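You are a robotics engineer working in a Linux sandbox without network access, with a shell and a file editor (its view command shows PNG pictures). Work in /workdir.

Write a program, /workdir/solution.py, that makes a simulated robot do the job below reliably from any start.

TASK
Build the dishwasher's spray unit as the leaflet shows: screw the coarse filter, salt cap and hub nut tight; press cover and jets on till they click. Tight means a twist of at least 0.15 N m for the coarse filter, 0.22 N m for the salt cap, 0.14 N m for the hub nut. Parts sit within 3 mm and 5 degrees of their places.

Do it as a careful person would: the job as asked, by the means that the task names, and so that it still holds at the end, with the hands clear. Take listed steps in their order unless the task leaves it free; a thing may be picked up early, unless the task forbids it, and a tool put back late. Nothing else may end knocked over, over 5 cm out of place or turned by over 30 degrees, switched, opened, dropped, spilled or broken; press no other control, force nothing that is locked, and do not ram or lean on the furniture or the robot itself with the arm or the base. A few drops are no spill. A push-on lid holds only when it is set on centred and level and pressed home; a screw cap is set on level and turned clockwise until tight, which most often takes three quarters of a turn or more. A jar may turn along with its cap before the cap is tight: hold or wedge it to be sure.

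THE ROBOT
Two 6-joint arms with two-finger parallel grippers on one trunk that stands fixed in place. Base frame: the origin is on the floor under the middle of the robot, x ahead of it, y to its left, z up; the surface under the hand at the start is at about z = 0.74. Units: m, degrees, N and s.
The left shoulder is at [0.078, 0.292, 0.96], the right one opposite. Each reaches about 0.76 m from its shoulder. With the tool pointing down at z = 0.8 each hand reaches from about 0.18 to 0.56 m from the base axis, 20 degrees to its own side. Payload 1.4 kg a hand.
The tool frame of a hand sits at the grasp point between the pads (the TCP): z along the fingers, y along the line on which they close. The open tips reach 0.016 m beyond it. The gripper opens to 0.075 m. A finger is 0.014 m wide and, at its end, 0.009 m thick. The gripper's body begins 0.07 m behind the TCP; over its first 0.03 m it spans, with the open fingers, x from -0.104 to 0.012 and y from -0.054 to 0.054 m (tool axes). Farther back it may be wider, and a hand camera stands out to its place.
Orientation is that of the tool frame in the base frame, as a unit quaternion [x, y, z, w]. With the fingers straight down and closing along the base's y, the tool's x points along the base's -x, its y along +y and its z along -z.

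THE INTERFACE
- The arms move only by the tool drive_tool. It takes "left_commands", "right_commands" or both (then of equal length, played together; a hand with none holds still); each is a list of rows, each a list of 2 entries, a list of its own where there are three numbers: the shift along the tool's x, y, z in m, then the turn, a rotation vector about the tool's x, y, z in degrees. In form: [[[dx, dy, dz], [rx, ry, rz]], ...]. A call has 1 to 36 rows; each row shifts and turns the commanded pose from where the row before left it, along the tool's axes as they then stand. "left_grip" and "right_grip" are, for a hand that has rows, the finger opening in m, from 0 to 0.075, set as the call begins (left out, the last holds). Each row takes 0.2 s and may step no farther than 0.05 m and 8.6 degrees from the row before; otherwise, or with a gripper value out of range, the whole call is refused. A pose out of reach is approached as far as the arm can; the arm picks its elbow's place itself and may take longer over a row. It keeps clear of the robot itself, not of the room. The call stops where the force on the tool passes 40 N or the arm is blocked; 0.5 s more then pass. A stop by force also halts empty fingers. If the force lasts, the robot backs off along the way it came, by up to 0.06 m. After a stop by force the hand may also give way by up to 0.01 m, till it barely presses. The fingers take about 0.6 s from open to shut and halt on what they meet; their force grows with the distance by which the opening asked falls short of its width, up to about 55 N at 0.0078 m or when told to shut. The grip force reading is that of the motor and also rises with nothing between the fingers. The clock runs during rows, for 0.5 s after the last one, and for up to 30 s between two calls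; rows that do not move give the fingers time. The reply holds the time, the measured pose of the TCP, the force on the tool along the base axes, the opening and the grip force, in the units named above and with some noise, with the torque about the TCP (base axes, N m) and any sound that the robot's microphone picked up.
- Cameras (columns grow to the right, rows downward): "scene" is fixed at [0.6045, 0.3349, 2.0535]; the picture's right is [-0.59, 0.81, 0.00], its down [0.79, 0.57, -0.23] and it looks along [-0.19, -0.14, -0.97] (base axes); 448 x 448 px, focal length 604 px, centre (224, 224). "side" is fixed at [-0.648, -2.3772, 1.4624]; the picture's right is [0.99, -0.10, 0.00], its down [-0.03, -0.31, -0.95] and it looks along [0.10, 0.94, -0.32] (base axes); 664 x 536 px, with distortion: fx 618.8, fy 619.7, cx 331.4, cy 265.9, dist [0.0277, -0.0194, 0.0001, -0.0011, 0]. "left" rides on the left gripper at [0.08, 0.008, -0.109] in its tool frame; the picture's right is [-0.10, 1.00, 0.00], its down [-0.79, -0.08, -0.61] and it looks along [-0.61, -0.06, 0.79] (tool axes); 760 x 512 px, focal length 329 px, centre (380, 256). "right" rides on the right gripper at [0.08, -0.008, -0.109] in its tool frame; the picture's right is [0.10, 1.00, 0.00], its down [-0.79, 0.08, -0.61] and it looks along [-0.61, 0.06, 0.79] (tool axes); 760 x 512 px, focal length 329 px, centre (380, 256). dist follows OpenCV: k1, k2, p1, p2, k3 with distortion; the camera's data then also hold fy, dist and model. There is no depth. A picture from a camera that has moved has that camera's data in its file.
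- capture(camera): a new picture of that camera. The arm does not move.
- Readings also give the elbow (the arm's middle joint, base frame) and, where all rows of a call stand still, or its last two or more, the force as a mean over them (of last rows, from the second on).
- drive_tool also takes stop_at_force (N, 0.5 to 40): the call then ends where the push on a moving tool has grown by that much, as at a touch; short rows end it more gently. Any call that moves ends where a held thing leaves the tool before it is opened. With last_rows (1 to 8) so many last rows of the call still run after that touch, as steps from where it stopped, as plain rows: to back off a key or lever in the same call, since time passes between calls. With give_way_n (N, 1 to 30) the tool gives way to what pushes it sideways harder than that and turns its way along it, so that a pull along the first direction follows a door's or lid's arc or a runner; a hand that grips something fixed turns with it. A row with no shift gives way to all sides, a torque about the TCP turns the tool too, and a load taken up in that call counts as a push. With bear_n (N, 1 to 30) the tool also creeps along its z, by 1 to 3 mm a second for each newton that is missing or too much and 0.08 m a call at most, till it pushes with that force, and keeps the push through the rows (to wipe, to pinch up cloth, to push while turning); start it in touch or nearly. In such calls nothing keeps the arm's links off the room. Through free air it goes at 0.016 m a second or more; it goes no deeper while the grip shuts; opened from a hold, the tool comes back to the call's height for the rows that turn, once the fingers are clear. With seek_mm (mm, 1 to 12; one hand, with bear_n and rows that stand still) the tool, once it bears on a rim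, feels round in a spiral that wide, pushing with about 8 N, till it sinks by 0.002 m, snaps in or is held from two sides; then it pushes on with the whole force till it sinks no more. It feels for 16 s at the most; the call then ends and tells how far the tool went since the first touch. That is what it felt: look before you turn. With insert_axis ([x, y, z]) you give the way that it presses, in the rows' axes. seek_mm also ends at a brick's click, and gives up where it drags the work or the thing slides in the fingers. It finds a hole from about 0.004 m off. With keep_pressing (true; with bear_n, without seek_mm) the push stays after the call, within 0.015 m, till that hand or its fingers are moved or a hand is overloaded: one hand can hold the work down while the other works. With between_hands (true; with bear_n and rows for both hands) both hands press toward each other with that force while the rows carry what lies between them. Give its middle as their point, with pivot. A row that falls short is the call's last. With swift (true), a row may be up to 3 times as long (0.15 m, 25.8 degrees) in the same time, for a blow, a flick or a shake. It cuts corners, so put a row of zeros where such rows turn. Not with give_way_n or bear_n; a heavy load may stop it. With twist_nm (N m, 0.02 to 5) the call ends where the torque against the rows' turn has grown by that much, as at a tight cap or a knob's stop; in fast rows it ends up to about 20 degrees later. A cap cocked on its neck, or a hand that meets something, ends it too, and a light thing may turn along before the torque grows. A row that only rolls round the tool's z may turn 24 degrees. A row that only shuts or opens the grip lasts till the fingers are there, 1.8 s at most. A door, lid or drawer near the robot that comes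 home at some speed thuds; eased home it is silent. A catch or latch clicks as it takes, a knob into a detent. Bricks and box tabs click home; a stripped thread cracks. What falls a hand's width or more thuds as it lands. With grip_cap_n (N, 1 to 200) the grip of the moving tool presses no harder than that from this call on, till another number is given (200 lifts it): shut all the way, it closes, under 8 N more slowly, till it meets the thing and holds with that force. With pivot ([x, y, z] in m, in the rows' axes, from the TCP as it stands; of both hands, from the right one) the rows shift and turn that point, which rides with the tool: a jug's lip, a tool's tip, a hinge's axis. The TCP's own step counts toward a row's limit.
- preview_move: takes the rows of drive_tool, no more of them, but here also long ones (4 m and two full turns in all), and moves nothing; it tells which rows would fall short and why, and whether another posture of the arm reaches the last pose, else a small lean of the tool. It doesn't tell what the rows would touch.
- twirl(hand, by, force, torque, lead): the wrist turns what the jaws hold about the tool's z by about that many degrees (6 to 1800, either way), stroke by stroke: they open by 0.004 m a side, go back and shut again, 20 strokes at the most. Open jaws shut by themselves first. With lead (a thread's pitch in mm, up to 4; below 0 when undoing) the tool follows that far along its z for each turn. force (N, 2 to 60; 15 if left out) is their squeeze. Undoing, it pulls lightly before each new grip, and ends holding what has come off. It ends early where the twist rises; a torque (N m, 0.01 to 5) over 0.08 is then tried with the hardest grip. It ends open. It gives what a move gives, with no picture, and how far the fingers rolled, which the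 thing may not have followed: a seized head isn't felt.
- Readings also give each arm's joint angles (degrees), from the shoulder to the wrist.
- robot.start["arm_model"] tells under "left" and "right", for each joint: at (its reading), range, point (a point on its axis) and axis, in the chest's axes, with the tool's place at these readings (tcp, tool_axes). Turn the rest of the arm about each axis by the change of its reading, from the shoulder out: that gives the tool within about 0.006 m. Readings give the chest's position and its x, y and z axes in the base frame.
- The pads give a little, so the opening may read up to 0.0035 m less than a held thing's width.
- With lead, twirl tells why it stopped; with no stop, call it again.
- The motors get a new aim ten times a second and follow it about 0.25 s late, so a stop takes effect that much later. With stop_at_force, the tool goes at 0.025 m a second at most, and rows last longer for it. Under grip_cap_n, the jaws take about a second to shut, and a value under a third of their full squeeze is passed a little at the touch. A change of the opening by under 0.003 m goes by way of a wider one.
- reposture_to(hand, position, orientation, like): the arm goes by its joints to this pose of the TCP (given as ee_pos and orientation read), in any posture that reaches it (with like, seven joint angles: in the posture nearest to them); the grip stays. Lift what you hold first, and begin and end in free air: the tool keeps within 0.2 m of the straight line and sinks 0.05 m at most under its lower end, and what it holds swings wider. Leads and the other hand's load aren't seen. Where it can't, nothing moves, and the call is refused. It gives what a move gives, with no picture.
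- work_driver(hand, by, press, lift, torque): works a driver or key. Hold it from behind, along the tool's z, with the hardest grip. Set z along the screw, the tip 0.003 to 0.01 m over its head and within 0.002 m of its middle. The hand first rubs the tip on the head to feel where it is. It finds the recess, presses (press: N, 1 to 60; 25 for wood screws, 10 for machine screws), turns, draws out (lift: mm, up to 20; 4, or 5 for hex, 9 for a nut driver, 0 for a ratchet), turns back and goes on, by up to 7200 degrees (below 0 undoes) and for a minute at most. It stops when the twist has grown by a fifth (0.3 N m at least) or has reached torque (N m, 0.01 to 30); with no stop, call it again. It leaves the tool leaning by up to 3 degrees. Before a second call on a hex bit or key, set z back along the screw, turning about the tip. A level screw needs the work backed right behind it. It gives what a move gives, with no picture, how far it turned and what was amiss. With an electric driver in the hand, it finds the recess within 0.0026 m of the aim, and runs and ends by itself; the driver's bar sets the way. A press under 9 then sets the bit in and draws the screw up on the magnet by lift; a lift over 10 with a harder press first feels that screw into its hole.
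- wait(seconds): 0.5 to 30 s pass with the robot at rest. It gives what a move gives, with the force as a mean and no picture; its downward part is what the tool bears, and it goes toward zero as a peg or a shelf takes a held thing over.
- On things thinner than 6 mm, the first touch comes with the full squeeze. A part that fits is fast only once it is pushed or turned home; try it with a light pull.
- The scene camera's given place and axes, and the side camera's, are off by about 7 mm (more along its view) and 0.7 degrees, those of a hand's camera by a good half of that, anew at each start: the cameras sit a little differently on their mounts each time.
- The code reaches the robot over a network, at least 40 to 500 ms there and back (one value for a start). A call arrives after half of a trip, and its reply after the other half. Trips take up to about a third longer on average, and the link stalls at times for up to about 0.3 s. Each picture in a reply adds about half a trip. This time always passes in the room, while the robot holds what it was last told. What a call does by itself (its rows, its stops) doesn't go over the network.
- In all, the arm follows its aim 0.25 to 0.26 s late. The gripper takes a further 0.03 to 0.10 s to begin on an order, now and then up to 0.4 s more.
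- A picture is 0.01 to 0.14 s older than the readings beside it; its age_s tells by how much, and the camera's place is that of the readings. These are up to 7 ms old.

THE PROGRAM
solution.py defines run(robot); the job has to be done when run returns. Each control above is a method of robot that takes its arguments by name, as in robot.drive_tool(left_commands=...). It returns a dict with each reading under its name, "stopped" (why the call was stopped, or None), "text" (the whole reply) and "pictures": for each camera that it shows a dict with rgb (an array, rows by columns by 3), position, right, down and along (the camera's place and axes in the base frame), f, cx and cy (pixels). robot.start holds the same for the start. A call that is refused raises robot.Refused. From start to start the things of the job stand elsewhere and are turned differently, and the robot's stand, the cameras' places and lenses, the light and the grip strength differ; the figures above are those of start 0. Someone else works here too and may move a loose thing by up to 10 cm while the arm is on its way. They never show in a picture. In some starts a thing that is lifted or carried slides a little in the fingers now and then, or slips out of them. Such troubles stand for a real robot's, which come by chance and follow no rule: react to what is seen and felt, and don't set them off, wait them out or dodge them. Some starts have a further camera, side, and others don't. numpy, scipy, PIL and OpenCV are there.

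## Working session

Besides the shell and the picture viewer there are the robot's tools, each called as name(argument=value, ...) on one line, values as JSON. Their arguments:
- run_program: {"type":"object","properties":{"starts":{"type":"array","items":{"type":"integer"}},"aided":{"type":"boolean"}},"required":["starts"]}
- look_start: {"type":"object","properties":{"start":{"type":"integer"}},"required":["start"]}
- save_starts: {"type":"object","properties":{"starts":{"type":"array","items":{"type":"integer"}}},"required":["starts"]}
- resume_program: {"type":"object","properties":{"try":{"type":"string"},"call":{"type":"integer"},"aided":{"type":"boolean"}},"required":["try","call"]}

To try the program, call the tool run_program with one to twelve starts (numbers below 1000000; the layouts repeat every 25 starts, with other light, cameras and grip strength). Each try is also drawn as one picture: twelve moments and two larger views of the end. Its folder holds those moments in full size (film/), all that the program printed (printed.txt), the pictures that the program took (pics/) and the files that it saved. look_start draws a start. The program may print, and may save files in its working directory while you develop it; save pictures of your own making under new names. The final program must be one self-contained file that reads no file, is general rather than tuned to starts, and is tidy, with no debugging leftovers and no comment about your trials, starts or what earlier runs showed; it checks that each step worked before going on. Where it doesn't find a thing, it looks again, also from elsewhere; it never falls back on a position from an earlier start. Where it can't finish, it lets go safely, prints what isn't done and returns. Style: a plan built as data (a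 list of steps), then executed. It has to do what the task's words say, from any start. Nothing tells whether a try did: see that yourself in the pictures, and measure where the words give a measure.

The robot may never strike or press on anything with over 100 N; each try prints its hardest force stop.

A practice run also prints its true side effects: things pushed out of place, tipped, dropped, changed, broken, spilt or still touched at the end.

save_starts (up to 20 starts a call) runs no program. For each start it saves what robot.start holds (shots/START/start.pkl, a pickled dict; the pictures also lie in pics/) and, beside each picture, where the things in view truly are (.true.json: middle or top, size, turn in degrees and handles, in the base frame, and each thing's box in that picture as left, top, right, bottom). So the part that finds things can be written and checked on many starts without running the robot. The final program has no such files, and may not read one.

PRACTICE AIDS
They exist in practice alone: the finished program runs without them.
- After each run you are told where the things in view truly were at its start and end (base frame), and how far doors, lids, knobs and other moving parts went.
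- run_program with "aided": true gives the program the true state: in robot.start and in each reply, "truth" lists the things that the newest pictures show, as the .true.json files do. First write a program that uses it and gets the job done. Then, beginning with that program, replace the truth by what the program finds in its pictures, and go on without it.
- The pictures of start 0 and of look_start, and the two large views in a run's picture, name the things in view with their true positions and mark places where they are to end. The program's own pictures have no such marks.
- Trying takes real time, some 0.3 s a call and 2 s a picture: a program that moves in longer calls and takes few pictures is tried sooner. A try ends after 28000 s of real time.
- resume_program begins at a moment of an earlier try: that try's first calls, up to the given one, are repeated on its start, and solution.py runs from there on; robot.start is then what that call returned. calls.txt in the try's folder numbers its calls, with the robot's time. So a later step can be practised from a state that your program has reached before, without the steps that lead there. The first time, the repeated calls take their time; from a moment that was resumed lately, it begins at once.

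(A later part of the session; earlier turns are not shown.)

```bash
cd /workdir && cat src/vision.py src/arm.py
```

```text
# ---------------------------------------------------------------- pictures

OPPONENT = np.float32([(1 / 3, 1 / 3, 1 / 3), (1, -1, 0), (0.5, 0.5, -1)])


def spread(shift, degrees):
    """A covariance for a pose: shift in mm and turn in degrees, each as one number or one for each axis."""
    return np.diag(np.r_[np.ones(3) * shift / 1000, np.radians(np.ones(3) * degrees)] ** 2 + 1e-12)


def reframed(covariance, rotation):
    both = np.kron(np.eye(2), rotation)
    return both @ covariance @ both.T


def sample(image, pixels):
    flat = pixels.astype(np.float32).reshape(len(pixels), -1, 2)
    return cv2.remap(image, flat, None, cv2.INTER_LINEAR, borderMode=cv2.BORDER_REPLICATE).reshape(pixels.shape[:-1] + image.shape[2:])


def contrast(step, cue):
    """How well colour steps (inside minus outside) agree with the cues; with no cue, any step counts."""
    return np.where(cue.any(-1), np.sum(step * cue, -1), np.linalg.norm(step * (1, 1.3, 1.3), axis=-1))


def hidden(eye, points, things, margin=0.001):
    """Which points lie behind the things, given as pairs of shape and pose."""
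    behind = np.zeros(len(points), bool)
    for shape, at in things:
        behind |= shape.hides(apply(inverse(at), eye), apply(inverse(at), points), margin)
    return behind


@dataclass
class Fit:
    pose: np.ndarray
    information: np.ndarray = None
    share: float = 0.0
    count: int = 0

    def good(self, share=0.6, count=12):
        return self.share >= share and self.count >= count


class Picture:
    """A hand camera's picture, white-balanced on the grey fingers, with that camera's pose and the pixels that they leave free."""

    def __init__(self, shot, camera, mount, width):
        self.f, self.centre, self.camera = shot["f"], np.array([shot["cx"], shot["cy"]]) - 0.5, mount
        hand = np.zeros(shot["rgb"].shape[:2], np.uint8)
        for side in (1, -1):
            beyond = np.array([(0.006, 0.026, -0.060), (0.006, 0.026, -0.085), (-0.06, 0.002, -0.085), (-0.06, 0.002, -0.04)])
            corners = np.vstack([finger_corners(width, side), (beyond + (0, width / 2, 0)) * (1, side, 1)])
            cv2.fillPoly(hand, [np.int32(self.project(corners) + 0.5)], 1)
        grey = np.median(shot["rgb"][:380][hand[:380] > 0], 0) + 1
        self.rgb = shot["rgb"].astype(np.float32) * np.float32(grey.mean() / grey)
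        self.colour = self.rgb @ OPPONENT.T
        rail = self.project([(0.006, -0.07, -0.058), (0.006, 0.07, -0.058), (0.006, 0.07, -0.1), (0.006, -0.07, -0.1)])
        cv2.fillPoly(hand, [np.int32(rail)], 1)
        self.free = cv2.dilate(hand, np.ones((7, 7), np.uint8)) == 0
        self.free[:2] = self.free[430:] = self.free[:, :2] = self.free[:, -2:] = False
        self.camera = camera

    def project(self, points):
        local = apply(inverse(self.camera), points)
        return local[..., :2] / np.maximum(local[..., 2:], 0.005) * self.f + self.centre

    def shows(self, pixels):
        whole = np.clip(pixels + 0.5, 0, np.array(self.free.shape[::-1]) - 1).astype(int)
        return self.free[whole[..., 1], whole[..., 0]]

    def screens(self, shape, at, others):
        """Those of the other things that may stand between the camera and this one."""
        def cone(shape, at):
            ray = apply(at, shape.bounds.mean(0)) - self.camera[:3, 3]
            sine = np.linalg.norm(np.ptp(shape.bounds, axis=0)) / 2 / np.linalg.norm(ray)
            return unit(ray), np.arcsin(sine) if sine < 1 else np.pi
        ray, half = cone(shape, at)
        return [other for other in others if np.arccos(min(1, cone(*other)[0] @ ray)) < half + cone(*other)[1] + 0.05]

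    def edges(self, shape, at, others=(), masked=True):
        """The shape's edge points that should show: their indices, places, pixels and outward normals in the picture."""
        eye = apply(inverse(at), self.camera[:3, 3])
        local, out, seen = shape.outline(eye)
        seen &= ~shape.hides(eye, local + 0.0008 * out + 0.002 * unit(eye - local))
        points = apply(at, local)
        pixels = self.project(points)
        if masked:
            seen &= self.shows(pixels)
        seen[seen] = ~hidden(self.camera[:3, 3], points[seen], others)
        index = np.flatnonzero(seen)
        along = unit(self.project(apply(at, local[index] + 1e-4 * shape.edges[index, 3:6])) - pixels[index])
        normals = along[:, ::-1] * (-1, 1)
        outward = self.project(apply(at, local[index] + 1e-4 * out[index])) - pixels[index]
        return index, points[index], pixels[index], normals * np.sign(np.sum(normals * outward, 1, keepdims=True))

    def probe(self, pixels, normals, offsets):
        """The colours across each edge point at these offsets, averaged a little along the edge."""
        along = normals[:, ::-1] * (-1, 1)
        line = pixels[:, None] + offsets[:, None] * normals[:, None]
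        return sum(sample(self.colour, line + step * along[:, None]) for step in (-1.2, 0, 1.2)) / 3

    def sweep(self, shape, at, reach, others=(), masked=True):
        """Slides the shape's outline over the picture, up to reach pixels: the best score and its shift."""
        index, _, pixels, normals = self.edges(shape, at, others, masked)
        if len(index) < 8:
            return 0.0, np.zeros(2)
        keep = slice(None, None, 1 + len(index) // 110)
        pixels, normals, cues = pixels[keep], normals[keep], shape.edges[index[keep], 14:]
        steps = np.linspace(-reach, reach, 2 * min(15, int(reach / 1.5 + 0.99)) + 1)
        shifts = np.stack(np.meshgrid(steps, steps), -1).reshape(-1, 2)
        gap = max(1.8, reach / 15)
        moved = pixels[:, None] + shifts
        step = sample(self.colour, moved - gap * normals[:, None]) - sample(self.colour, moved + gap * normals[:, None])
        strength = np.maximum(contrast(step, cues[:, None]), 0)
        score = np.mean(strength / (strength + 25) * (self.shows(moved) if masked else 1), 0)
        best = np.argmax(score * (1 - 0.1 * np.sum(shifts ** 2, 1) / max(reach, 1) ** 2))
        return score[best], shifts[best]

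    def fit(self, shape, start, covariance, others=(), reach=0.0, masked=True, guess=None):
        """The pose near start (known to within covariance) at which the shape's edges lie on the picture's."""
        at, stiffness, bias = start if guess is None else guess, np.linalg.inv(covariance), 0.0
        prior = np.block([[stiffness, np.zeros((6, 1))], [np.zeros((1, 6)), 1 / 0.25 ** 2]])
        others = self.screens(shape, at, others)
        shift = self.sweep(shape, at, reach, others, masked)[1] if reach else np.zeros(2)
        for span in (7, 5, 4, 3, 2.5, 2, 2) if reach else (4, 3, 2.5, 2, 2):
            index, points, pixels, normals = self.edges(shape, at, others, masked)
            if len(index) < 6:
                return Fit(start)
            offsets = np.arange(-span - 1.5, span + 1.6, 0.5)
            colours = self.probe(pixels + shift, normals, offsets)
            strength = contrast(colours[:, :-4] - colours[:, 4:], shape.edges[index, None, 14:])
            before, middle, after = strength[:, :-2], strength[:, 1:-1], strength[:, 2:]
            peaks = np.where((middle >= before) & (middle > after), np.maximum(middle, 0), 0)
            best = np.arange(len(index)), np.argmax(np.sqrt(peaks) * np.exp(-(offsets[3:-3] / span) ** 2), 1)
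            fine = 0.25 * (before[best] - after[best]) / (before[best] - 2 * middle[best] + after[best] - 1e-6)
            gaps = offsets[3:-3][best[1]] + np.clip(fine, -0.25, 0.25) + normals @ shift - bias
            clear = np.clip((peaks[best] - 4) / 16, 0, 1)

            local = apply(inverse(self.camera), points)
            slope = np.c_[normals, -np.sum(normals * local[:, :2], 1) / local[:, 2]] * self.f / local[:, 2:] @ self.camera[:3, :3].T
            jacobian = np.c_[slope, np.cross(points - at[:3, 3], slope), np.ones(len(index))]
            misses, error = gaps - normals @ shift, np.r_[difference(at, start), bias]
            for _ in range(3):
                weights = clear / (1 + (misses / (0.35 * span)) ** 2) ** 2 / 0.7 ** 2
                normal = jacobian.T @ (weights[:, None] * jacobian)
                step = np.linalg.solve(normal + prior, jacobian.T @ (weights * gaps) - prior @ error)
                misses = gaps - jacobian @ step
            at, bias, shift = nudged(at, step[:6]), bias + step[6], np.zeros(2)
        hits = (np.abs(misses) < 1.0) & (clear > 0.15)
        information = normal[:6, :6] - np.outer(normal[:6, 6], normal[:6, 6]) / (normal[6, 6] + prior[6, 6])
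        return Fit(at, information, hits.mean(), int(hits.sum()))

    def plan(self, height, low, high, cell, others=()):
        """This picture's colours as seen from straight above on a level plane, where they are valid, and their places."""
        xs, ys = (np.arange(a, b, cell) for a, b in zip(low, high))
        points = np.stack([*np.meshgrid(xs, ys, indexing="ij"), np.full((len(xs), len(ys)), height)], -1)
        pixels = self.project(points)
        valid = self.shows(pixels) & (unit(self.camera[:3, 3] - points)[..., 2] > 0.45)
        valid[valid] = ~hidden(self.camera[:3, 3], points[valid], others)
        return sample(cv2.blur(self.colour, (2, 2)), pixels + 0.5), valid, points


def ring_mean(image, valid, inner, outer, cell):
    """The mean of a plan view over a ring around each cell, and the share of that ring that is valid."""
    size = int(outer / cell + 1)
    radius = np.hypot(*np.mgrid[-size:size + 1, -size:size + 1]) * cell
    kernel = np.float32(np.clip((outer - radius) / cell + 0.5, 0, 1) * (np.clip((radius - inner) / cell + 0.5, 0, 1) if inner else 1))
    total, share = (cv2.filter2D(np.float32(a), -1, kernel / kernel.sum(), borderType=cv2.BORDER_CONSTANT) for a in (image * valid, valid))
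    return total / np.maximum(share, 0.05), share


def peaks_of(score, least, apart, most):
    """The cells of the highest peaks of a score, apart cells from each other."""
    score, found = score.copy(), []
    while len(found) < most and score.max() > least:
        i, j = np.unravel_index(np.argmax(score), score.shape)
        found.append((i, j))
        score[max(0, i - apart):i + apart + 1, max(0, j - apart):j + apart + 1] = least
    return found


def find_tub(picture):
    """Looks for the salt neck, a light ring with dark inside and around it, and turns the tub's outline about it."""
    cell, fits = 0.002, []
    colour, valid, points = picture.plan(NECK_TOP, (-0.3, -0.7), (0.4, 0.7), cell)
    light = np.log(colour[..., 0] + 10)
    (inside, _), (ring, seen), (around, _) = (ring_mean(light, valid, *band, cell) for band in ((0, 0.012), (0.016, 0.020), (0.025, 0.031)))
    for i, j in peaks_of((ring - np.maximum(inside, around)) * (seen > 0.6), 0.12, 10, 3):
        starts = [pose(points[i, j] - turn(Z, angle) @ (*NECK, NECK_TOP), turn(Z, angle)) for angle in range(-80, 81, 4)]
        scores = np.array([[picture.sweep(TUB, at, 9)[0] * len(picture.edges(TUB, at)[0]) ** 0.5] for at in starts])
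        for k, _ in peaks_of(scores, 0, 1, 3):
            fit = picture.fit(TUB, starts[k], spread(10, 3), reach=10)
            fits.append(picture.fit(TUB, starts[k], spread(10, 3), reach=4, guess=fit.pose))
            if fits[-1].good(0.86, 150):
                return fits[-1]
    return Fit(pose())


def find_fingers(picture, width, depths):
    """Where the tool lies in a picture whose camera stands at its supposed mount."""
    shape, view = fingers_shape(width), picture.camera[:3, 2]
    starts = sorted((pose(depth * view) for depth in depths), key=lambda at: -picture.sweep(shape, at, 30, masked=False)[0])
    fits = [picture.fit(shape, pose(), spread(4, 0.3), reach=30, masked=False, guess=start) for start in starts[:3]]
    fits = [picture.fit(shape, pose(), spread(4, 0.3), reach=4, masked=False, guess=fit.pose) for fit in fits]
    return max(fits, key=lambda fit: fit.count)


def likeness(colour, paint):
    """From 0 to 1, how well the colours of a plan view match a paint. White must also outshine its surroundings."""
    light = colour[..., 0]
    match = np.clip(1.6 - np.linalg.norm(colour[..., 1:] / (3 * light[..., None] + 10) - paint[:2], axis=-1) / paint[2], 0, 1)
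    if paint is WHITE_PAINT:
        match *= np.clip(5 * light / (cv2.medianBlur(np.uint8(np.minimum(light, 255)), 35) + 1.0) - 5.1, 0, 1)
    return match


@lru_cache(maxsize=None)
def stencil(kind, angle, cell):
    """A filter that weighs a part's top view against a band around it."""
    size = int(kind.radius / cell) + 6
    grid = np.stack([*np.mgrid[-size:size + 1, -size:size + 1] * cell, np.zeros((2 * size + 1,) * 2)], -1)
    inside = np.uint8(kind.shape.hides(100 * Z, grid.reshape(-1, 3) @ turn(Z, angle)).reshape(grid.shape[:2]))
    away = cv2.distanceTransform(1 - inside, cv2.DIST_L2, 3)
    band = (away > 1.5) & (away < 5)
    return np.float32(inside / inside.sum() - band / band.sum())


def candidates(picture, kind, level, area, others):
    """The poses within an area, standing at that level, at which the picture has a patch of a part's colour and form."""
    cell = 0.002 if kind.radius < 0.05 else 0.004
    colour, valid, points = picture.plan(level + kind.face, *area, cell, others)
    match = np.float32((likeness(colour, kind.paint) - 0.5) * valid)
    angles = np.arange(0, kind.period or 1, 5 if kind.radius > 0.12 else 10)
    scores = np.array([cv2.filter2D(match, -1, stencil(kind, angle, cell), borderType=cv2.BORDER_CONSTANT) for angle in angles])
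    for i, j in peaks_of(scores.max(0), 0.33, int(kind.radius / cell), 4):
        starts = [pose(points[i, j] - kind.face * Z, turn(Z, angle)) for angle in angles[scores[:, i, j] > 0.9 * scores[:, i, j].max()]]
        near = picture.screens(kind.shape, starts[0], others)
        yield max(starts, key=lambda at: picture.sweep(kind.shape, at, 4, near)[0]) if kind.period else starts[0]


def painted(picture, kind, at, others):
    """Whether a part's visible top has its colour; a white one must be lighter than the ground on all sides."""
    reach = np.ones(2) * max(kind.radius, 0.036)
    colour, valid, points = picture.plan(at[2, 3] + kind.face, at[:2, 3] - reach, at[:2, 3] + reach, 0.002, others)
    match, colour, points = likeness(colour, kind.paint)[valid], colour[valid], apply(inverse(at), points[valid]) * (1, 1, 0)
    top = kind.shape.hides(100 * Z, points, -0.001)
    if not top.any() or match[top].mean() < 0.5:
        return False
    if kind.paint is WHITE_PAINT:
        band, sector = np.abs(np.hypot(*points.T[:2]) - kind.radius - 0.005) < 0.003, angle_about(Z, X, points) // 45
        return all(np.median(colour[band & (sector == k), 0]) < 0.93 * np.median(colour[top, 0]) for k in np.unique(sector[band]))
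    return True


# ---------------------------------------------------------------- arms

JOINTS = [0, 1, 3, 4, 5, 6]
DOWN = np.diag([-1.0, 1.0, -1.0])
OPEN = 0.075
PLAY = 0.28        # degrees by which a joint trails its command
LEAST_ELBOW = 28   # degrees; a straighter arm follows badly
STILL = [[0, 0, 0], [0, 0, 0]]


def exact(axes):
    """The rotation nearest to three rounded axes."""
    return Rotation.from_matrix(np.transpose(axes)).as_matrix()


def camera_of(shot):
    return pose(shot["position"], exact([shot["right"], shot["down"], shot["along"]]))


def eased(length, pace):
    """The shares of a way at each row, for a soft start and end."""
    return (1 - np.cos(np.linspace(0, np.pi, int(1.5 * length / pace) + 2)[1:, None])) / 2


class Chain:
    """An arm's kinematics as its motors know them: a swivel, three parallel joints and a wrist. Angles in degrees."""

    def __init__(self, model, chest):
        self.home, self.limits, points, axes = (np.array(model[key], float)[JOINTS] for key in ("at", "range", "point", "axis"))
        self.limits[2, 0] = LEAST_ELBOW
        self.points, self.axes = apply(chest, points), unit(axes) @ chest[:3, :3].T
        self.tool = chest @ pose(model["tcp"], exact(model["tool_axes"]))
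        self.wrist = self.points[5] + self.axes[5] * dot(self.points[4] - self.points[5], self.axes[5])

    def forward(self, joints):
        T = self.tool
        for i in reversed(range(6)):
            rotation = turn(self.axes[i], joints[..., i] - self.home[i])
            T = pose(self.points[i] - rotation @ self.points[i], rotation) @ T
        return T

    def solve(self, T):
        """The joints for poses; where one is too far, the elbow's angle lies below its limit."""
        (swivel, hinge, _, _, side, shaft), points = self.axes, self.points
        rotation = T[..., :3, :3] @ self.tool[:3, :3].T
        wrist = T[..., :3, 3] + turned(rotation, self.wrist - self.tool[:3, 3]) - points[0]
        swing = angle_about(swivel, self.wrist - points[0], wrist)
        rotation, wrist = turn(swivel, -swing) @ rotation, points[0] + turned(turn(swivel, -swing), wrist)
        new_shaft = turned(rotation, shaft)
        new_side = unit(np.cross(hinge, new_shaft)) * np.sign(dot(side, np.cross(hinge, shaft)))
        pitch = angle_about(hinge, side, new_side)
        yaw = angle_about(new_side, turned(turn(hinge, pitch), shaft), new_shaft)
        roll = angle_about(new_shaft, new_side, turned(rotation, side))
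        span = wrist + turned(turn(hinge, pitch), points[3] - self.wrist) - points[1]
        upper, fore, span = (v - dot(v, hinge)[..., None] * hinge for v in (points[2] - points[1], points[3] - points[2], span))
        cosine = (dot(span, span) - dot(upper, upper) - dot(fore, fore)) / (2 * np.sqrt(dot(upper, upper) * dot(fore, fore)))
        elbow = np.degrees(np.arccos(np.clip(cosine, -1, 1))) - angle_about(hinge, upper, fore)
        kept = np.maximum(elbow, LEAST_ELBOW - self.home[2])
        shoulder = angle_about(hinge, upper + turned(turn(hinge, kept), fore), span)
        return wrap(self.home + np.stack([swing, shoulder, elbow, pitch - shoulder - kept, yaw, roll], -1))

    def slack(self, joints):
        """How many degrees the joints stay within their limits."""
        return np.minimum(joints - self.limits[:, 0], self.limits[:, 1] - joints).min(-1)


class Arm:
    """One arm. Its errors (joint offsets, sag, base, camera mount) turn readings into true poses and back."""

    DOUBT = np.r_[[0.4] * 3, [2.2] * 3, [0.0015] * 3, np.radians([0.15, 0.3, 0.2]), [0.004] * 3, np.radians([0.3] * 3)]
    EASY = np.array([0.0, 30, 90, 60, 90, 0])

    def __init__(self, robot, hand):
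        self.robot, self.hand, self.side = robot, hand, 1 if hand == "left" else -1
        start = robot.start
        self.chain = Chain(start["arm_model"][hand], pose(start["chest position"], exact(start["chest axes"])))
        self.leaning, self.mount_offsets = np.zeros(6), []
        self.part, self.hold, self.parked = None, None, False
        self.calibrate(np.zeros(len(self.DOUBT)), pose())
        self.read(start)
        self.given_mount = inverse(self.reading) @ camera_of(start["pictures"][hand])

    def read(self, reply):
        self.reply, self.width = reply, reply[self.hand + "_width"]
        self.reading = pose(reply[self.hand + "_ee_pos"], Rotation.from_quat(reply[self.hand + "_orientation"]).as_matrix())
        self.joints = self.chain.solve(self.reading)

    def rest(self):
        """Waits till the arm has stopped swinging."""
        for _ in range(8):
            before = self.reading
            self.read(self.robot.wait(seconds=0.5))
            if np.abs(difference(self.reading, before)[:3]).max() < 0.00025:
                break

    def capture(self):
        """Takes a picture at rest. The camera's place in it is the newest and finest reading of the arm."""
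        self.rest()
        shot = self.robot.capture(camera=self.hand)["pictures"][self.hand]
        self.mount_offsets.append(difference(inverse(self.reading) @ camera_of(shot), self.given_mount))
        self.joints = self.chain.solve(camera_of(shot) @ inverse(nudged(self.given_mount, np.median(self.mount_offsets, 0))))
        return shot

    def bend(self, joints, errors):
        """By how much the joints truly differ from their readings: their offsets, and the sag under the arm's weight."""
        slopes = np.concatenate([np.cumsum(joints[..., 1:4], -1) - (0, 14, 0), 90 - joints[..., 4:5]], -1)
        return errors[:6] + np.sin(np.radians(slopes)) @ np.diag([0, 0.55, 0.25, 0.9, 0.4, 0])[1:5]

    def base(self, errors):
        """Where the arm is truly mounted, given that its readings are nearly right in an easy posture."""
        lean = rot(errors[9:12] + (0, -0.0168, 0))
        read, bent = self.chain.forward(np.array([self.EASY, self.EASY + self.bend(self.EASY, errors)]))[:, :3, 3]
        return pose(read - lean @ bent + errors[6:9] + (-0.0006, 0, 0.0016), lean)

    def bent(self, joints, errors):
        return self.chain.forward(joints + self.bend(joints, errors))

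    def true(self, joints):
        """Where the tool is at these readings, in the tub's frame."""
        return self.stand @ self.bent(joints, self.errors)

    def mount(self, errors=None):
        return nudged(self.given_mount, (self.errors if errors is None else errors)[12:])

    def calibrate(self, errors, tub):
        self.errors, self.stand = errors, inverse(tub) @ self.base(errors)

    def aim(self, T):
        """The joint readings at which the tool truly is at T."""
        joints = self.chain.solve(inverse(self.stand) @ T)
        return joints - self.bend(joints - self.errors[:6], self.errors)

    def reaches(self, T, spare=1.0):
        return self.chain.slack(self.aim(T)) > spare

    @property
    def tool(self):
        return self.true(self.joints)

    def call(self, rows, grip=None, **options):
        self.read(self.robot.drive_tool(**{self.hand + "_commands": rows}, **({} if grip is None else {self.hand + "_grip": float(grip)}), **options))
        return self.reply

    def follow(self, path, grip=None, **options):
        """Leads the joints through a path, a row for each step, with the command ahead by the play of each joint."""
        last, commands = self.joints, [self.joints + PLAY * self.leaning]
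        for joints in path:
            moving = np.abs(joints - last) > 0.025
            self.leaning, last = np.where(moving, np.sign(joints - last), self.leaning), np.where(moving, joints, last)
            commands.append(last + PLAY * self.leaning)
        poses = self.chain.forward(np.array(commands))
        rows = []
        for A, B in zip(poses, poses[1:]):
            step = difference(B, A)
            count = int(max(np.linalg.norm(step[:3]) / 0.049, np.linalg.norm(step[3:]) / np.radians(8.4))) + 1
            for k in range(count):
                back = (rot(step[3:] * k / count) @ A[:3, :3]).T
                rows.append([(back @ step[:3] / count).tolist(), np.degrees(back @ step[3:] / count).tolist()])
        for k in range(0, len(rows), 36):
            if self.call(rows[k:k + 36], grip, **options)["stopped"]:
                break
        return self.reply["stopped"]

    def line(self, start, end, pace):
        """The joints along a straight way, drawn in where it is out of reach."""
        step = difference(end, start)
        return self.within_limits(self.aim(nudged(start, eased(max(np.linalg.norm(step[:3]), 0.3 * np.linalg.norm(step[3:])), pace) * step)))

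    def sweep(self, start, end, pace):
        """The joints on their own straight way between two poses."""
        start, end = self.within_limits(self.aim(start)), self.within_limits(self.aim(end))
        step = difference(self.true(end), self.true(start))
        return start + eased(max(np.linalg.norm(step[:3]), np.abs(end - start).max() / 190), pace) * (end - start)

    def within_limits(self, joints):
        return np.clip(joints, self.chain.limits[:, 0], self.chain.limits[:, 1] - 0.5)

    def go(self, goal, pace=0.01, grip=None, **options):
        return self.follow(self.line(self.tool, goal, pace), grip, **options)

    def miss(self, goal):
        step = difference(goal, self.tool)
        return max(np.linalg.norm(step[:2]), 0.5 * abs(step[2]), 0.04 * np.linalg.norm(step[3:]))

    def settle(self, goal, tolerance=0.0004, tries=5):
        """Goes to a pose nearby and takes out what friction leaves."""
        for _ in range(tries):
            if self.miss(goal) < tolerance or self.go(goal):
                break
        return self.miss(goal)


class Calibration:
    """Finds the errors of both arms and the tub's place from all sightings of the tub and of the fingers."""

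    def __init__(self, arms):
        self.arms, self.place, self.sightings = arms, np.array([0.4, 0, 0]), {arm: ([], []) for arm in arms}
        for arm in arms:
            arm.calibrate(arm.errors, self.tub)

    @staticmethod
    def on_bench(place):
        return pose((*place[:2], BENCH), turn(Z, place[2]))

    @property
    def tub(self):
        return self.on_bench(self.place)

    def seen(self, arm, is_tub):
        return len(self.sightings[arm][is_tub])

    def add(self, arm, camera, fit, is_tub):
        """A fit made with the camera supposed there: of the tub in the room, or of the fingers in the tool's frame."""
        noise = np.linalg.inv(spread(0.6, 0.12) if is_tub else spread(0.3, 0.25))
        values, vectors = np.linalg.eigh(noise - noise @ np.linalg.solve(fit.information + noise, noise))
        if is_tub and not any(self.seen(other, True) for other in self.arms):
            self.place = np.r_[(self.tub @ fit.pose)[:2, 3], heading(self.tub @ fit.pose)]
        self.sightings[arm][is_tub].append((arm.joints, inverse(camera) @ fit.pose, (vectors * np.sqrt(np.maximum(values, 0))).T))

    def misses(self, guess):
        misses = [(guess[:3] - self.place) * 1e-3]
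        for arm, errors in zip(self.arms, np.split(guess[3:] * np.tile(Arm.DOUBT, 2), 2)):
            for is_tub, sightings in enumerate(self.sightings[arm]):
                if sightings:
                    joints, seen, weights = map(np.array, zip(*sightings))
                    seen = arm.mount(errors) @ seen
                    if is_tub:
                        seen = inverse(self.on_bench(guess)) @ arm.base(errors) @ arm.bent(joints, errors) @ seen
                    miss = turned(weights, difference(seen, pose()))
                    size = dot(miss, miss)[:, None] + 1e-9
                    misses.append((miss * np.sqrt(30 * np.log1p(size / 30) / size)).ravel())
        return np.concatenate(misses + [guess[3:]])

    def solve(self):
        guess = np.concatenate([self.place] + [arm.errors / Arm.DOUBT for arm in self.arms])
        guess = least_squares(self.misses, guess, x_scale="jac", max_nfev=12, ftol=1e-4).x
        self.place = guess[:3]
        for arm, errors in zip(self.arms, np.split(guess[3:], 2)):
            arm.calibrate(errors * Arm.DOUBT, self.tub)
```

```bash
cd /workdir && cat src/world.py src/planner.py src/job.py src/devhooks.py exp5.py dev.py an8.py
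```

```text
# ---------------------------------------------------------------- what stands where

@dataclass(eq=False)
class Part:
    kind: Kind
    pose: np.ndarray = None   # in the tub's frame; None while it is not known
    loose: bool = True        # False once it is in a hand or mounted


class Scene:
    """The parts' places as the pictures so far have shown them."""

    def __init__(self, trunk):
        self.fixed = [(TUB, pose()), (FIXTURES, pose()), LEAFLET, (TRUNK, trunk)]
        self.parts = [Part(kind) for kind in KINDS.values() for _ in range(2 if "jet" in kind.name else 1)]
        self.rest = self.named("washer rest")[0]

    def named(self, name):
        return [part for part in self.parts if part.kind.name == name]

    def things(self, *but):
        return self.fixed + [(part.kind.shape, part.pose) for part in self.parts if part.pose is not None and part not in but]

    def level(self, kind, at):
        """The height at which a part would stand there: on the bench, or for a ring on the rest's bar."""
        if kind.face > 0.007 or kind.period:
            return 0.0
        return REST_TOP * (self.rest.pose is None or np.all(np.abs(apply(inverse(self.rest.pose), at[:3, 3])[:2]) < (0.062, 0.014)))

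    def recognise(self, picture, part, at):
        """The part's pose if the picture shows it at about that one, and whether the place was in plain view."""
        kind, others = part.kind, picture.screens(part.kind.shape, at, self.things(part))
        whole = len(picture.edges(kind.shape, at, masked=False)[0])
        shown = len(picture.edges(kind.shape, at, others)[0]) / max(whole, 1)
        steep = unit(picture.camera[:3, 3] - at[:3, 3])[2]
        if shown < 0.55 or steep < 0.5:
            return None, False
        doubt = spread((8, 8, 0), (0, 0, 8 * bool(kind.period)))
        fit = picture.fit(kind.shape, at, doubt, others, reach=9)
        if kind.period:
            fit = picture.fit(kind.shape, at, doubt, others, reach=3, guess=fit.pose)
        if fit.good(0.64, 0.45 * whole) and (painted(picture, kind, fit.pose, others) or part.pose is not None and fit.share > 0.85):
            return fit.pose, True
        return None, shown > 0.8 and steep > 0.6

    def free(self, part, at):
        """Whether the part could stand there without being inside a fixture or a larger thing."""
        core, smaller = apply(at, part.kind.spheres[:, :3]), [p for p in self.parts[self.parts.index(part):] if p.kind is not part.kind]
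        return all(np.mean(shape.distance(apply(inverse(there), core)) < 0) < 0.25 for shape, there in self.things(part, *smaller))

    def update(self, picture):
        """Follows the loose parts that a picture shows and searches it for missing ones. Returns those it saw."""
        seen = []
        for part in (part for part in self.parts if part.loose):
            found = None
            if part.pose is not None:
                part.pose[2, 3] = self.level(part.kind, part.pose)
                found, plain = self.recognise(picture, part, part.pose)
                if plain or not self.free(part, part.pose):
                    part.pose = found
            if part.pose is None:
                part.pose = found = self.search(picture, part)
            if found is not None:
                seen.append(part)
        return seen

    def search(self, picture, part):
        for level in {self.level(part.kind, self.rest.pose), 0.0} if self.rest.pose is not None else {self.level(part.kind, pose())}:
            for at in candidates(picture, part.kind, level, AREA, self.fixed[:1]):
                if self.level(part.kind, at) == level and self.free(part, at):
                    found = self.recognise(picture, part, at)[0]
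                    if found is not None and self.free(part, found):
                        return found
        return None


# ---------------------------------------------------------------- choosing poses and ways

TIP = 0.016         # from the grasp point to the fingertips
HOVER = 0.07        # from where a part is looked at before it is gripped
MARGIN = 0.010      # by which the fingers open wider than a part
YAWS = pose(rotation=turn(Z, np.arange(0.0, 360, 10)))
NEVER = 1e3         # the cost of what cannot be done


class Failure(Exception):
    """A step, or an attempt at it, cannot go on."""


def attitude(yaw, tilt):
    """The tool pointing down, leaning toward its camera by tilt."""
    return turn(Z, np.asarray(yaw, float)) @ turn(-Y, np.asarray(tilt, float)) @ DOWN


def hold_for(grip, yaw, tilt, aside=0.0):
    """The tool's pose in a part's frame: its fingertips at the grip's height, and their pads across the part's middle."""
    rotation = attitude(yaw, tilt)
    lowest = min((rotation @ (x, 0, TIP))[2] for x in (-0.007, 0.007))
    pad = rotation @ (aside, 0, TIP - 0.005)
    return pose((grip.xy[0] - pad[0], grip.xy[1] - pad[1], grip.height - lowest), rotation)


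def gaps(tools, spheres, things, ground=0.0):
    """For each pose of the tool, how far each of its spheres stays from the bench and the things, up to 0.04 m."""
    centres = apply(tools, spheres[:, :3])
    nearest = np.minimum(centres[..., 2] - ground, spheres[:, 3] + 0.04)
    for shape, at in things:
        local = apply(inverse(at), centres)
        near = np.maximum(shape.bounds[0] - local, local - shape.bounds[1]).max(-1) < nearest
        nearest[near] = np.minimum(nearest[near], shape.distance(local[near]))
    return nearest - spheres[:, 3]


def strain(arm, tools):
    """The cost of tool poses for the joints: it grows toward their limits and toward a straight elbow."""
    joints = arm.aim(tools)
    slack = arm.chain.slack(joints)
    return np.where(slack > 1, 4 / np.maximum(slack, 1) + np.maximum(50 - joints[..., 2], 0) / 15 + np.abs(joints[..., 5]) / 400, NEVER)


def cost_of(arm, ways, width, things):
    """The cost of short ways of the hand, given as (choices, poses along the way, 4, 4)."""
    costs = strain(arm, ways.reshape(-1, 4, 4)).reshape(ways.shape[:2]).max(1)
    possible = costs < NEVER
    if possible.any():
        spheres = hand_spheres(width)
        room = gaps(ways[possible].reshape(-1, 4, 4), spheres, things).reshape(possible.sum(), ways.shape[1], -1).min(1)
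        costs[possible] += np.sum(np.clip(1 - room / 0.012, 0, 2) ** 3, 1) + NEVER * (room.min(1) < -0.0005)
    return costs


def pick_costs(arm, kind, places, grip, hold, things):
    """The cost of gripping a part at each of these places, coming along the fingers with the part in view."""
    tools = places @ hold
    ways = [tools @ pose(-back * Z) for back in (0, 0.015, 0.04, HOVER)] + [shifted(tools, 0.02 * Z)]
    costs = cost_of(arm, np.stack(ways, 1), grip.width + MARGIN, things)
    for k in np.flatnonzero(costs < NEVER):
        rim = apply(places[k], [(grip.xy[0] + x, grip.xy[1] + y, kind.face) for x in (-0.008, 0.008) for y in (-0.008, 0.008)])
        costs[k] += 3 * hidden((ways[3][k] @ arm.mount())[:3, 3], rim, things[:1]).mean()
    return costs


def place_costs(arm, places, grip, hold, rise, things):
    """The cost of bringing a held part down on each of these places from that height, and of letting it go there."""
    ways = [shifted(places @ hold, up * Z) for up in np.linspace(0, rise, 3)]
    return cost_of(arm, np.stack(ways, 1), grip.width + MARGIN, things)


def route(arm, goal, spheres, things, pace):
    """Joints that lead up, across and down to a pose, clear of the things and above any that may have been moved."""
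    start, best = arm.tool, (-1, None)
    allowed = min(0.012, gaps(np.array([start, goal]), spheres, things).min()) - 0.003
    ground = 0.05 if np.linalg.norm(difference(goal, start) * (1, 1, 0, 0.1, 0.1, 0.1)) > 0.03 else -1
    for height in np.arange(min(start[2, 3], goal[2, 3]), 0.36, 0.025):
        above, beyond = (shifted(T, max(0, height - T[2, 3]) * Z) for T in (start, goal))
        legs = arm.line(start, above, pace), arm.line(beyond, goal, pace)
        for via in [], [pose(beyond[:3, 3], above[:3, :3])], [pose(above[:3, 3], beyond[:3, :3])]:
            stops = [above, *via, beyond]
            across = np.vstack([arm.sweep(a, b, pace) for a, b in zip(stops, stops[1:])])
            room = gaps(arm.true(across), spheres, things, ground).min() - (0.02 if ground > 0 else allowed)
            room = min(room, gaps(arm.true(np.vstack(legs)), spheres, things).min() - allowed)
            best = max(best, (room, np.vstack([legs[0], across, legs[1]])), key=lambda way: way[0])
            if room >= 0:
                return best[1]
    if best[0] < -0.012:
        raise Failure("no free way for the " + arm.hand + " hand")
    return best[1]


def sidestep(arm, hand, load, things):
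    """The level shift after which a part that was just gripped can rise freely, as from under the tub's edge."""
    shifts = np.array([0 * X] + [far * turn(Z, angle) @ X for far in (0.008, 0.016, 0.03, 0.045) for angle in range(0, 360, 30)])
    costs = []
    for shift in shifts:
        along = gaps(shifted(arm.tool, np.linspace(0, 1, 4)[:, None] * shift + 0.003 * Z), np.vstack([hand, load]), things, -1).min(1)
        rising = shifted(arm.tool, shift + np.arange(0.012, 0.1, 0.012)[:, None] * Z)
        room = gaps(rising, np.vstack([hand, load]), things, -1).min()
        costs.append(np.linalg.norm(shift) + 6 * max(0, 0.006 - room) + 6 * max(0, min(along[0], 0.004) - along.min())
                     + 0.1 * (not arm.reaches(rising[0])))
    return shifts[np.argmin(costs)]


def viewpoints(arm, cells, things):
    """Poses from which a hand can look over the bench, and which cells each of them shows well."""
    x, y, yaw, tilt = (g.ravel() for g in np.meshgrid(np.arange(-0.15, 0.25, 0.06), np.arange(-0.35, 0.36, 0.07), np.arange(0, 360, 30), (0, 15, 30)))
    tools = pose(np.c_[x, y, np.full(len(x), 0.17)], attitude(yaw, tilt))
    tools = tools[arm.chain.slack(arm.aim(tools)) > 5]
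    tools = tools[gaps(tools, hand_spheres(OPEN), things).min(1) > 0.025]
    return tools, np.array([in_view(tool @ arm.mount(), cells, things) for tool in tools])


def in_view(camera, cells, things):
    """Which cells a hand's camera sees steeply, from near by and clear of its fingers."""
    local = apply(inverse(camera), cells)
    across, down = (local[:, :2] / np.maximum(local[:, 2:], 0.01)).T
    far = np.linalg.norm(local, axis=1)
    shown = (np.abs(across) < 1.0) & (-0.7 < down) & (down < -0.12) & (far < 0.45) & (camera[2, 3] > 0.68 * far)
    shown[shown] = ~hidden(camera[:3, 3], cells[shown], things, 0.004)
    return shown


# ---------------------------------------------------------------- looking

class Workplace:
    """The two arms, what they know of themselves and of the bench, and their moves through free air."""

    def __init__(self, robot):
        self.robot, self.arms = robot, [Arm(robot, hand) for hand in ("left", "right")]
        self.calibration = Calibration(self.arms)
        self.scene = Scene(inverse(self.calibration.tub))
        self.cells = np.stack(np.meshgrid(*(np.arange(a + 0.05, b - 0.02, 0.015) for a, b in zip(*AREA)), 0.008), -1).reshape(-1, 3)
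        self.views = {}

    def obstacles(self, arm, *but):
        other = self.arms[arm.side > 0]
        return self.scene.things(*but) + [(Shape([((-0.11, -0.06, -0.3), (0.1, 0.06, 0.02))]), other.tool)]

    def load(self, arm):
        """The spheres of what the hand holds, in the tool's frame."""
        if arm.part is None:
            return np.zeros((0, 4))
        return np.c_[apply(inverse(arm.hold), arm.part.kind.spheres[:, :3]), arm.part.kind.spheres[:, 3]]

    def travel(self, arm, goal):
        """Brings a hand to a pose in free air, after the other one has made room."""
        other = self.arms[arm.side > 0]
        if not other.parked:
            other.parked = True
            self.fly(other, inverse(self.calibration.tub) @ pose((0.24, other.side * 0.365, 1.03), attitude(other.side * 20, 0)))
        arm.parked = False
        self.fly(arm, goal)

    def fly(self, arm, goal):
        spheres = np.vstack([hand_spheres(OPEN), self.load(arm)])
        path = route(arm, goal, spheres, self.obstacles(arm), 0.03 if arm.part else 0.04)
        if arm.follow(path, None if arm.part else OPEN):
            raise Failure(f"the {arm.hand} hand was stopped on its way: {arm.reply['stopped']}")
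        arm.settle(goal, 0.003, 2)

    def picture(self, arm, shot, joints=None):
        return Picture(shot, arm.true(arm.joints if joints is None else joints) @ arm.mount(), arm.mount(), arm.width)

    def look(self, arm):
        """Takes a picture and learns from the fingers and the tub in it how the arm truly stands."""
        shot, calibration = arm.capture(), self.calibration
        if arm.width > OPEN - 0.003:
            picture = Picture(shot, arm.mount(), arm.mount(), arm.width)
            if calibration.seen(arm, False):
                fit = picture.fit(fingers_shape(arm.width), pose(), spread(2, 0.3), reach=4, masked=False)
            else:
                fit = find_fingers(picture, arm.width, np.arange(-0.012, 0.013, 0.002))
            if fit.good(0.7):
                calibration.add(arm, picture.camera, fit, False)
                if calibration.seen(arm, False) == 1:
                    calibration.solve()
        picture, known = self.picture(arm, shot), calibration.seen(arm, True)
        others = self.scene.things()[3:] + ([(arm.part.kind.shape, arm.tool @ inverse(arm.hold))] if arm.part else [])
        doubt = spread(12, 3) if known < 3 else spread(4, 0.8)
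        fit = picture.fit(TUB, pose(), doubt, others, reach=(45, 25, 20, 10)[min(known, 3)])
        fit = picture.fit(TUB, pose(), doubt, others, reach=4, guess=fit.pose)
        if not known and not fit.good(0.86, 150):
            fit = find_tub(picture)
        note("look", arm.hand, "tub %.2f %d" % (fit.share, fit.count), mm(fit.pose))
        if fit.good(0.84, 70):
            calibration.add(arm, picture.camera, fit, True)
            calibration.solve()
            self.scene.fixed[3] = TRUNK, inverse(calibration.tub)
        return shot

    def facing(self, arm, target, distance, yaws):
        """A free pose in reach from which the hand's camera looks down on a point, if there is one."""
        rotations = attitude(*(g.ravel() for g in np.meshgrid(yaws, (0, 10, 20, 30, 40))))
        tools = pose(target - distance * rotations[:, :, 2], rotations)
        costs = strain(arm, tools) - 10 * unit((tools @ arm.mount())[:, :3, 3] - target)[:, 2]
        costs += NEVER * (gaps(tools, hand_spheres(OPEN), self.scene.things()).min(1) < 0.025)
        return tools[np.argmin(costs)] if costs.min() < NEVER / 2 else None

    def calibrate(self):
        """Finds the tub, and has each hand look at it from several sides."""
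        for arm in self.arms:
            if arm.tool[2, 3] < 0.25:
                arm.go(shifted(arm.tool, (0.26 - arm.tool[2, 3]) * Z), 0.03)
            self.look(arm)
        for y in 0, -0.2, 0.2, -0.1, 0.1:
            if not any(self.calibration.seen(arm, True) for arm in self.arms):
                arm = self.arms[y <= 0]
                self.travel(arm, self.facing(arm, np.array([0, y, 0.06]), 0.22, range(0, 360, 15)))
                self.look(arm)
        shots, target = [], np.array([0, -0.02, 0.08])
        for arm in self.arms:
            for k, (yaw, distance) in enumerate(((-60, 0.15), (60, 0.15), (0, 0.11), (-30, 0.18), (30, 0.18), (0, 0.2))):
                goal = self.facing(arm, target, distance, [yaw + angle_about(Z, X, target - apply(arm.stand, arm.chain.points[0]))])
                if goal is not None and (k < 3 or self.calibration.seen(arm, True) < 3):
                    self.travel(arm, goal)
                    shots.append((arm, self.look(arm), arm.joints))
            if self.calibration.seen(arm, True) < 2:
                raise Failure(f"the {arm.hand} hand's camera does not find the tub")
        return [self.picture(*shot) for shot in shots]

    def survey(self, wanted, pictures=()):
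        """Looks over the bench, each time where most is still unseen, till the wanted parts are all found."""
        solid = self.scene.fixed[:1] + self.scene.fixed[3:]
        for arm in self.arms:
            if arm not in self.views:
                self.views[arm] = viewpoints(arm, self.cells, self.scene.fixed)
        unseen, used = np.ones(len(self.cells)), {arm: np.zeros(len(self.views[arm][0]), bool) for arm in self.arms}
        for picture in pictures:
            self.scene.update(picture)
            unseen[in_view(picture.camera, self.cells, solid)] *= 0.2
        for _ in range(24):
            if all(part.pose is not None for part in wanted):
                return
            gains = {arm: (self.views[arm][1] @ unseen) * ~used[arm] * (0.6 if arm.parked else 1) for arm in self.arms}
            arm = max(self.arms, key=lambda arm: gains[arm].max())
            best = np.argmax(gains[arm])
            used[arm][best] = True
            unseen[self.views[arm][1][best]] *= 0.1
            self.travel(arm, self.views[arm][0][best])
            self.scene.update(self.picture(arm, self.look(arm)))
            note("survey", arm.hand, [part.kind.name for part in wanted if part.pose is None])


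# ---------------------------------------------------------------- development only
import os, pickle, time
np.set_printoptions(precision=2, suppress=True, linewidth=200)
_dev = {"calls": 0, "out": None, "t": 0}
def note(*a):
    if _dev["out"] is None: _dev["out"] = open("notes.txt", "w")
    _dev["out"].write(f"[{_dev['calls']} {_dev['t']:.0f}s] " + " ".join(map(str, a)) + "\n"); _dev["out"].flush()
def mm(T, B=None):
    return np.round(difference(T, pose() if B is None else B) * ([1000] * 3 + [57.3] * 3), 1)
class Counting:
    def __init__(self, robot, start): self._r, self.start, self.Refused = robot, start, robot.Refused
    def __getattr__(self, name):
        def call(**k):
            _dev["calls"] += 1
            r = getattr(self._r, name)(**k); _dev["t"] = r.get("time_s", _dev["t"]); _dev["last"] = r
            return r
        return call
def checkpoint(w, tag):
    st = dict(start=w.robot.start, calls=_dev["calls"], tag=tag, place=w.calibration.place, parts=[{k: v for k, v in vars(p).items() if k != "kind"} for p in w.scene.parts],
              arms=[dict(errors=a.errors, leaning=a.leaning, mount_offsets=a.mount_offsets, hold=a.hold, parked=a.parked) for a in w.arms],
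              held=[w.scene.parts.index(a.part) if a.part else None for a in w.arms], sightings=[w.calibration.sightings[a] for a in w.arms])
    st["start"] = {k: ({n: {q: u for q, u in p.items() if q != "rgb"} for n, p in v.items()} if k == "pictures" else v) for k, v in st["start"].items()}
    pickle.dump(st, open(f"state_{_dev['calls']:04d}.pkl", "wb")); note("checkpoint", tag)
def begin(robot, cls):
    """-> workplace, tag of the checkpoint resumed from (None for a fresh start)"""
    if robot.start["time_s"] < 0.01: return cls(Counting(robot, robot.start)), None
    st = pickle.load(open(open("/workdir/tmp/resume.txt").read().strip(), "rb")); _dev["calls"] = st["calls"]
    w = cls(Counting(robot, st["start"])); w.calibration.place = st["place"]; w.scene.fixed[3] = TRUNK, inverse(w.calibration.tub)
    for p, d in zip(w.scene.parts, st["parts"]): vars(p).update(d)
    for a, d, h, s in zip(w.arms, st["arms"], st["held"], st["sightings"]):
        vars(a).update(d); a.calibrate(a.errors, w.calibration.tub); a.part = None if h is None else w.scene.parts[h]; w.calibration.sightings[a] = s
    r = w.robot.wait(seconds=0.5)
    for a in w.arms: a.read(r)
    return w, st["tag"]
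def run(robot):
    w,tag=begin(robot,Workplace); t=time.process_time()
    pics=w.calibrate(); note('cpu',time.process_time()-t)
    w.survey(w.scene.parts,pics); note('cpu',time.process_time()-t)
    for p in w.scene.parts: note(p.kind.name,None if p.pose is None else ((w.calibration.tub@p.pose)[:3,3]*1000).round(1))
    checkpoint(w,'surveyed'); print('missing',[p.kind.name for p in w.scene.parts if p.pose is None])
import os; os.environ['OMP_NUM_THREADS']=os.environ['OPENBLAS_NUM_THREADS']='1'
import pickle,sys,glob,time
for _m in open('/workdir/src/ORDER').read().split(): exec(compile(open(f'/workdir/src/{_m}.py').read(),f'src/{_m}.py','exec'))
np.set_printoptions(precision=2,suppress=True,linewidth=200)
def read(pic): return pose(pic['position'],Rotation.from_matrix(np.array([pic['right'],pic['down'],pic['along']]).T).as_matrix())
def MOUNT(h):
    s=1 if h=='left' else -1
    return pose((.08,s*.00786,-.109),Rotation.from_matrix([[-s*.0974,-.787,-.6092],[.99525,-s*.0772,-s*.0594],[0,-.6121,.7908]]).as_matrix())
def canvas(pic,z=1,gain=1): return cv2.resize(np.clip(pic.rgb[:,:,::-1]*gain,0,255).astype('uint8'),None,fx=z,fy=z,interpolation=cv2.INTER_CUBIC)
def draw(im,pic,shape,at,others=(),col=(0,255,0),z=1,masked=True):
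    for u in pic.edges(shape,at,others,masked)[2]: cv2.circle(im,np.int32(((u+.5)*z-.5)*16),12,col,-1,cv2.LINE_AA,4)
def montage(ims,cols,name='tmp/a.png'):
    h=max(i.shape[0] for i in ims); w=max(i.shape[1] for i in ims)
    ims=[cv2.copyMakeBorder(i,0,h-i.shape[0],0,w-i.shape[1],cv2.BORDER_CONSTANT) for i in ims]
    while len(ims)%cols: ims.append(ims[0]*0)
    cv2.imwrite('/workdir/'+name,np.vstack([np.hstack(ims[i:i+cols]) for i in range(0,len(ims),cols)]))
from truth import things as _things
def layout(s):
    """true poses: tub, list of (name, pose)"""
    T={}
    for k in (s%25,s%25+25):
        for t in _things(k): T[t['name'],tuple(t['centre'])]=t
    T=list(T.values()); T=[t for i,t in enumerate(T) if not any(u['name']==t['name'] and np.linalg.norm(np.subtract(u['centre'],t['centre']))<.005 for u in T[:i])]
    P=lambda t:pose((*t['centre'][:2],t['foot_top_z'][0]),turn(Z,float(t['yaw'])))
    c=[t for t in T if t['name']=='crumb catcher']
    tub=P(c[0])@pose((-.41,.05,0),turn(Z,90.)) if c else None
    return tub,[(t['name'],P(t)) for t in T]
cv2.setNumThreads(1)
from dev import *

class R: pass
def setup(s):
    r=R(); r.start=pickle.load(open(f'shots/{s}/start.pkl','rb')); tub,parts=layout(s)
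    if tub is None: return None
    arms=[Arm(r,h) for h in('left','right')]
    for a in arms: a.calibrate(a.errors,tub)
    S=Scene(inverse(tub))
    for n,T in parts:
        free=[p for p in S.named(n) if p.pose is None]
        if free: free[0].pose=inverse(tub)@T
    return arms,S
if __name__=='__main__':
  for s in range(25):
    x=setup(s)
    if x is None: continue
    arms,S=x; row=[]; t=time.process_time()
    for p in S.parts:
        if p.pose is None or not p.kind.grips: continue
        o=[]
        for a in arms:
            for gi,g in enumerate(p.kind.grips):
                places=p.pose@YAWS if not g.yaws else p.pose[None]
                for tilt in(0,-10,-20,10,20,30,40):
                    for yaw in g.yaws or(0,):
                        for aside in(0,.004):
                            c=pick_costs(a,p.kind,places,g,hold_for(g,yaw,tilt,aside),S.things()).min(); o.append((c+abs(tilt)/10+aside*500+gi,a.hand[0],tilt,gi,aside))
        c=min(o)
        if c[0]>5 or c[2]: row.append('%s %.0f %s t%d g%d a%d'%(p.kind.name.split()[0],c[0],c[1],c[2],c[3],c[4]*1000))
    print(s,'%.0fs'%(time.process_time()-t),'; '.join(row),flush=True)
```

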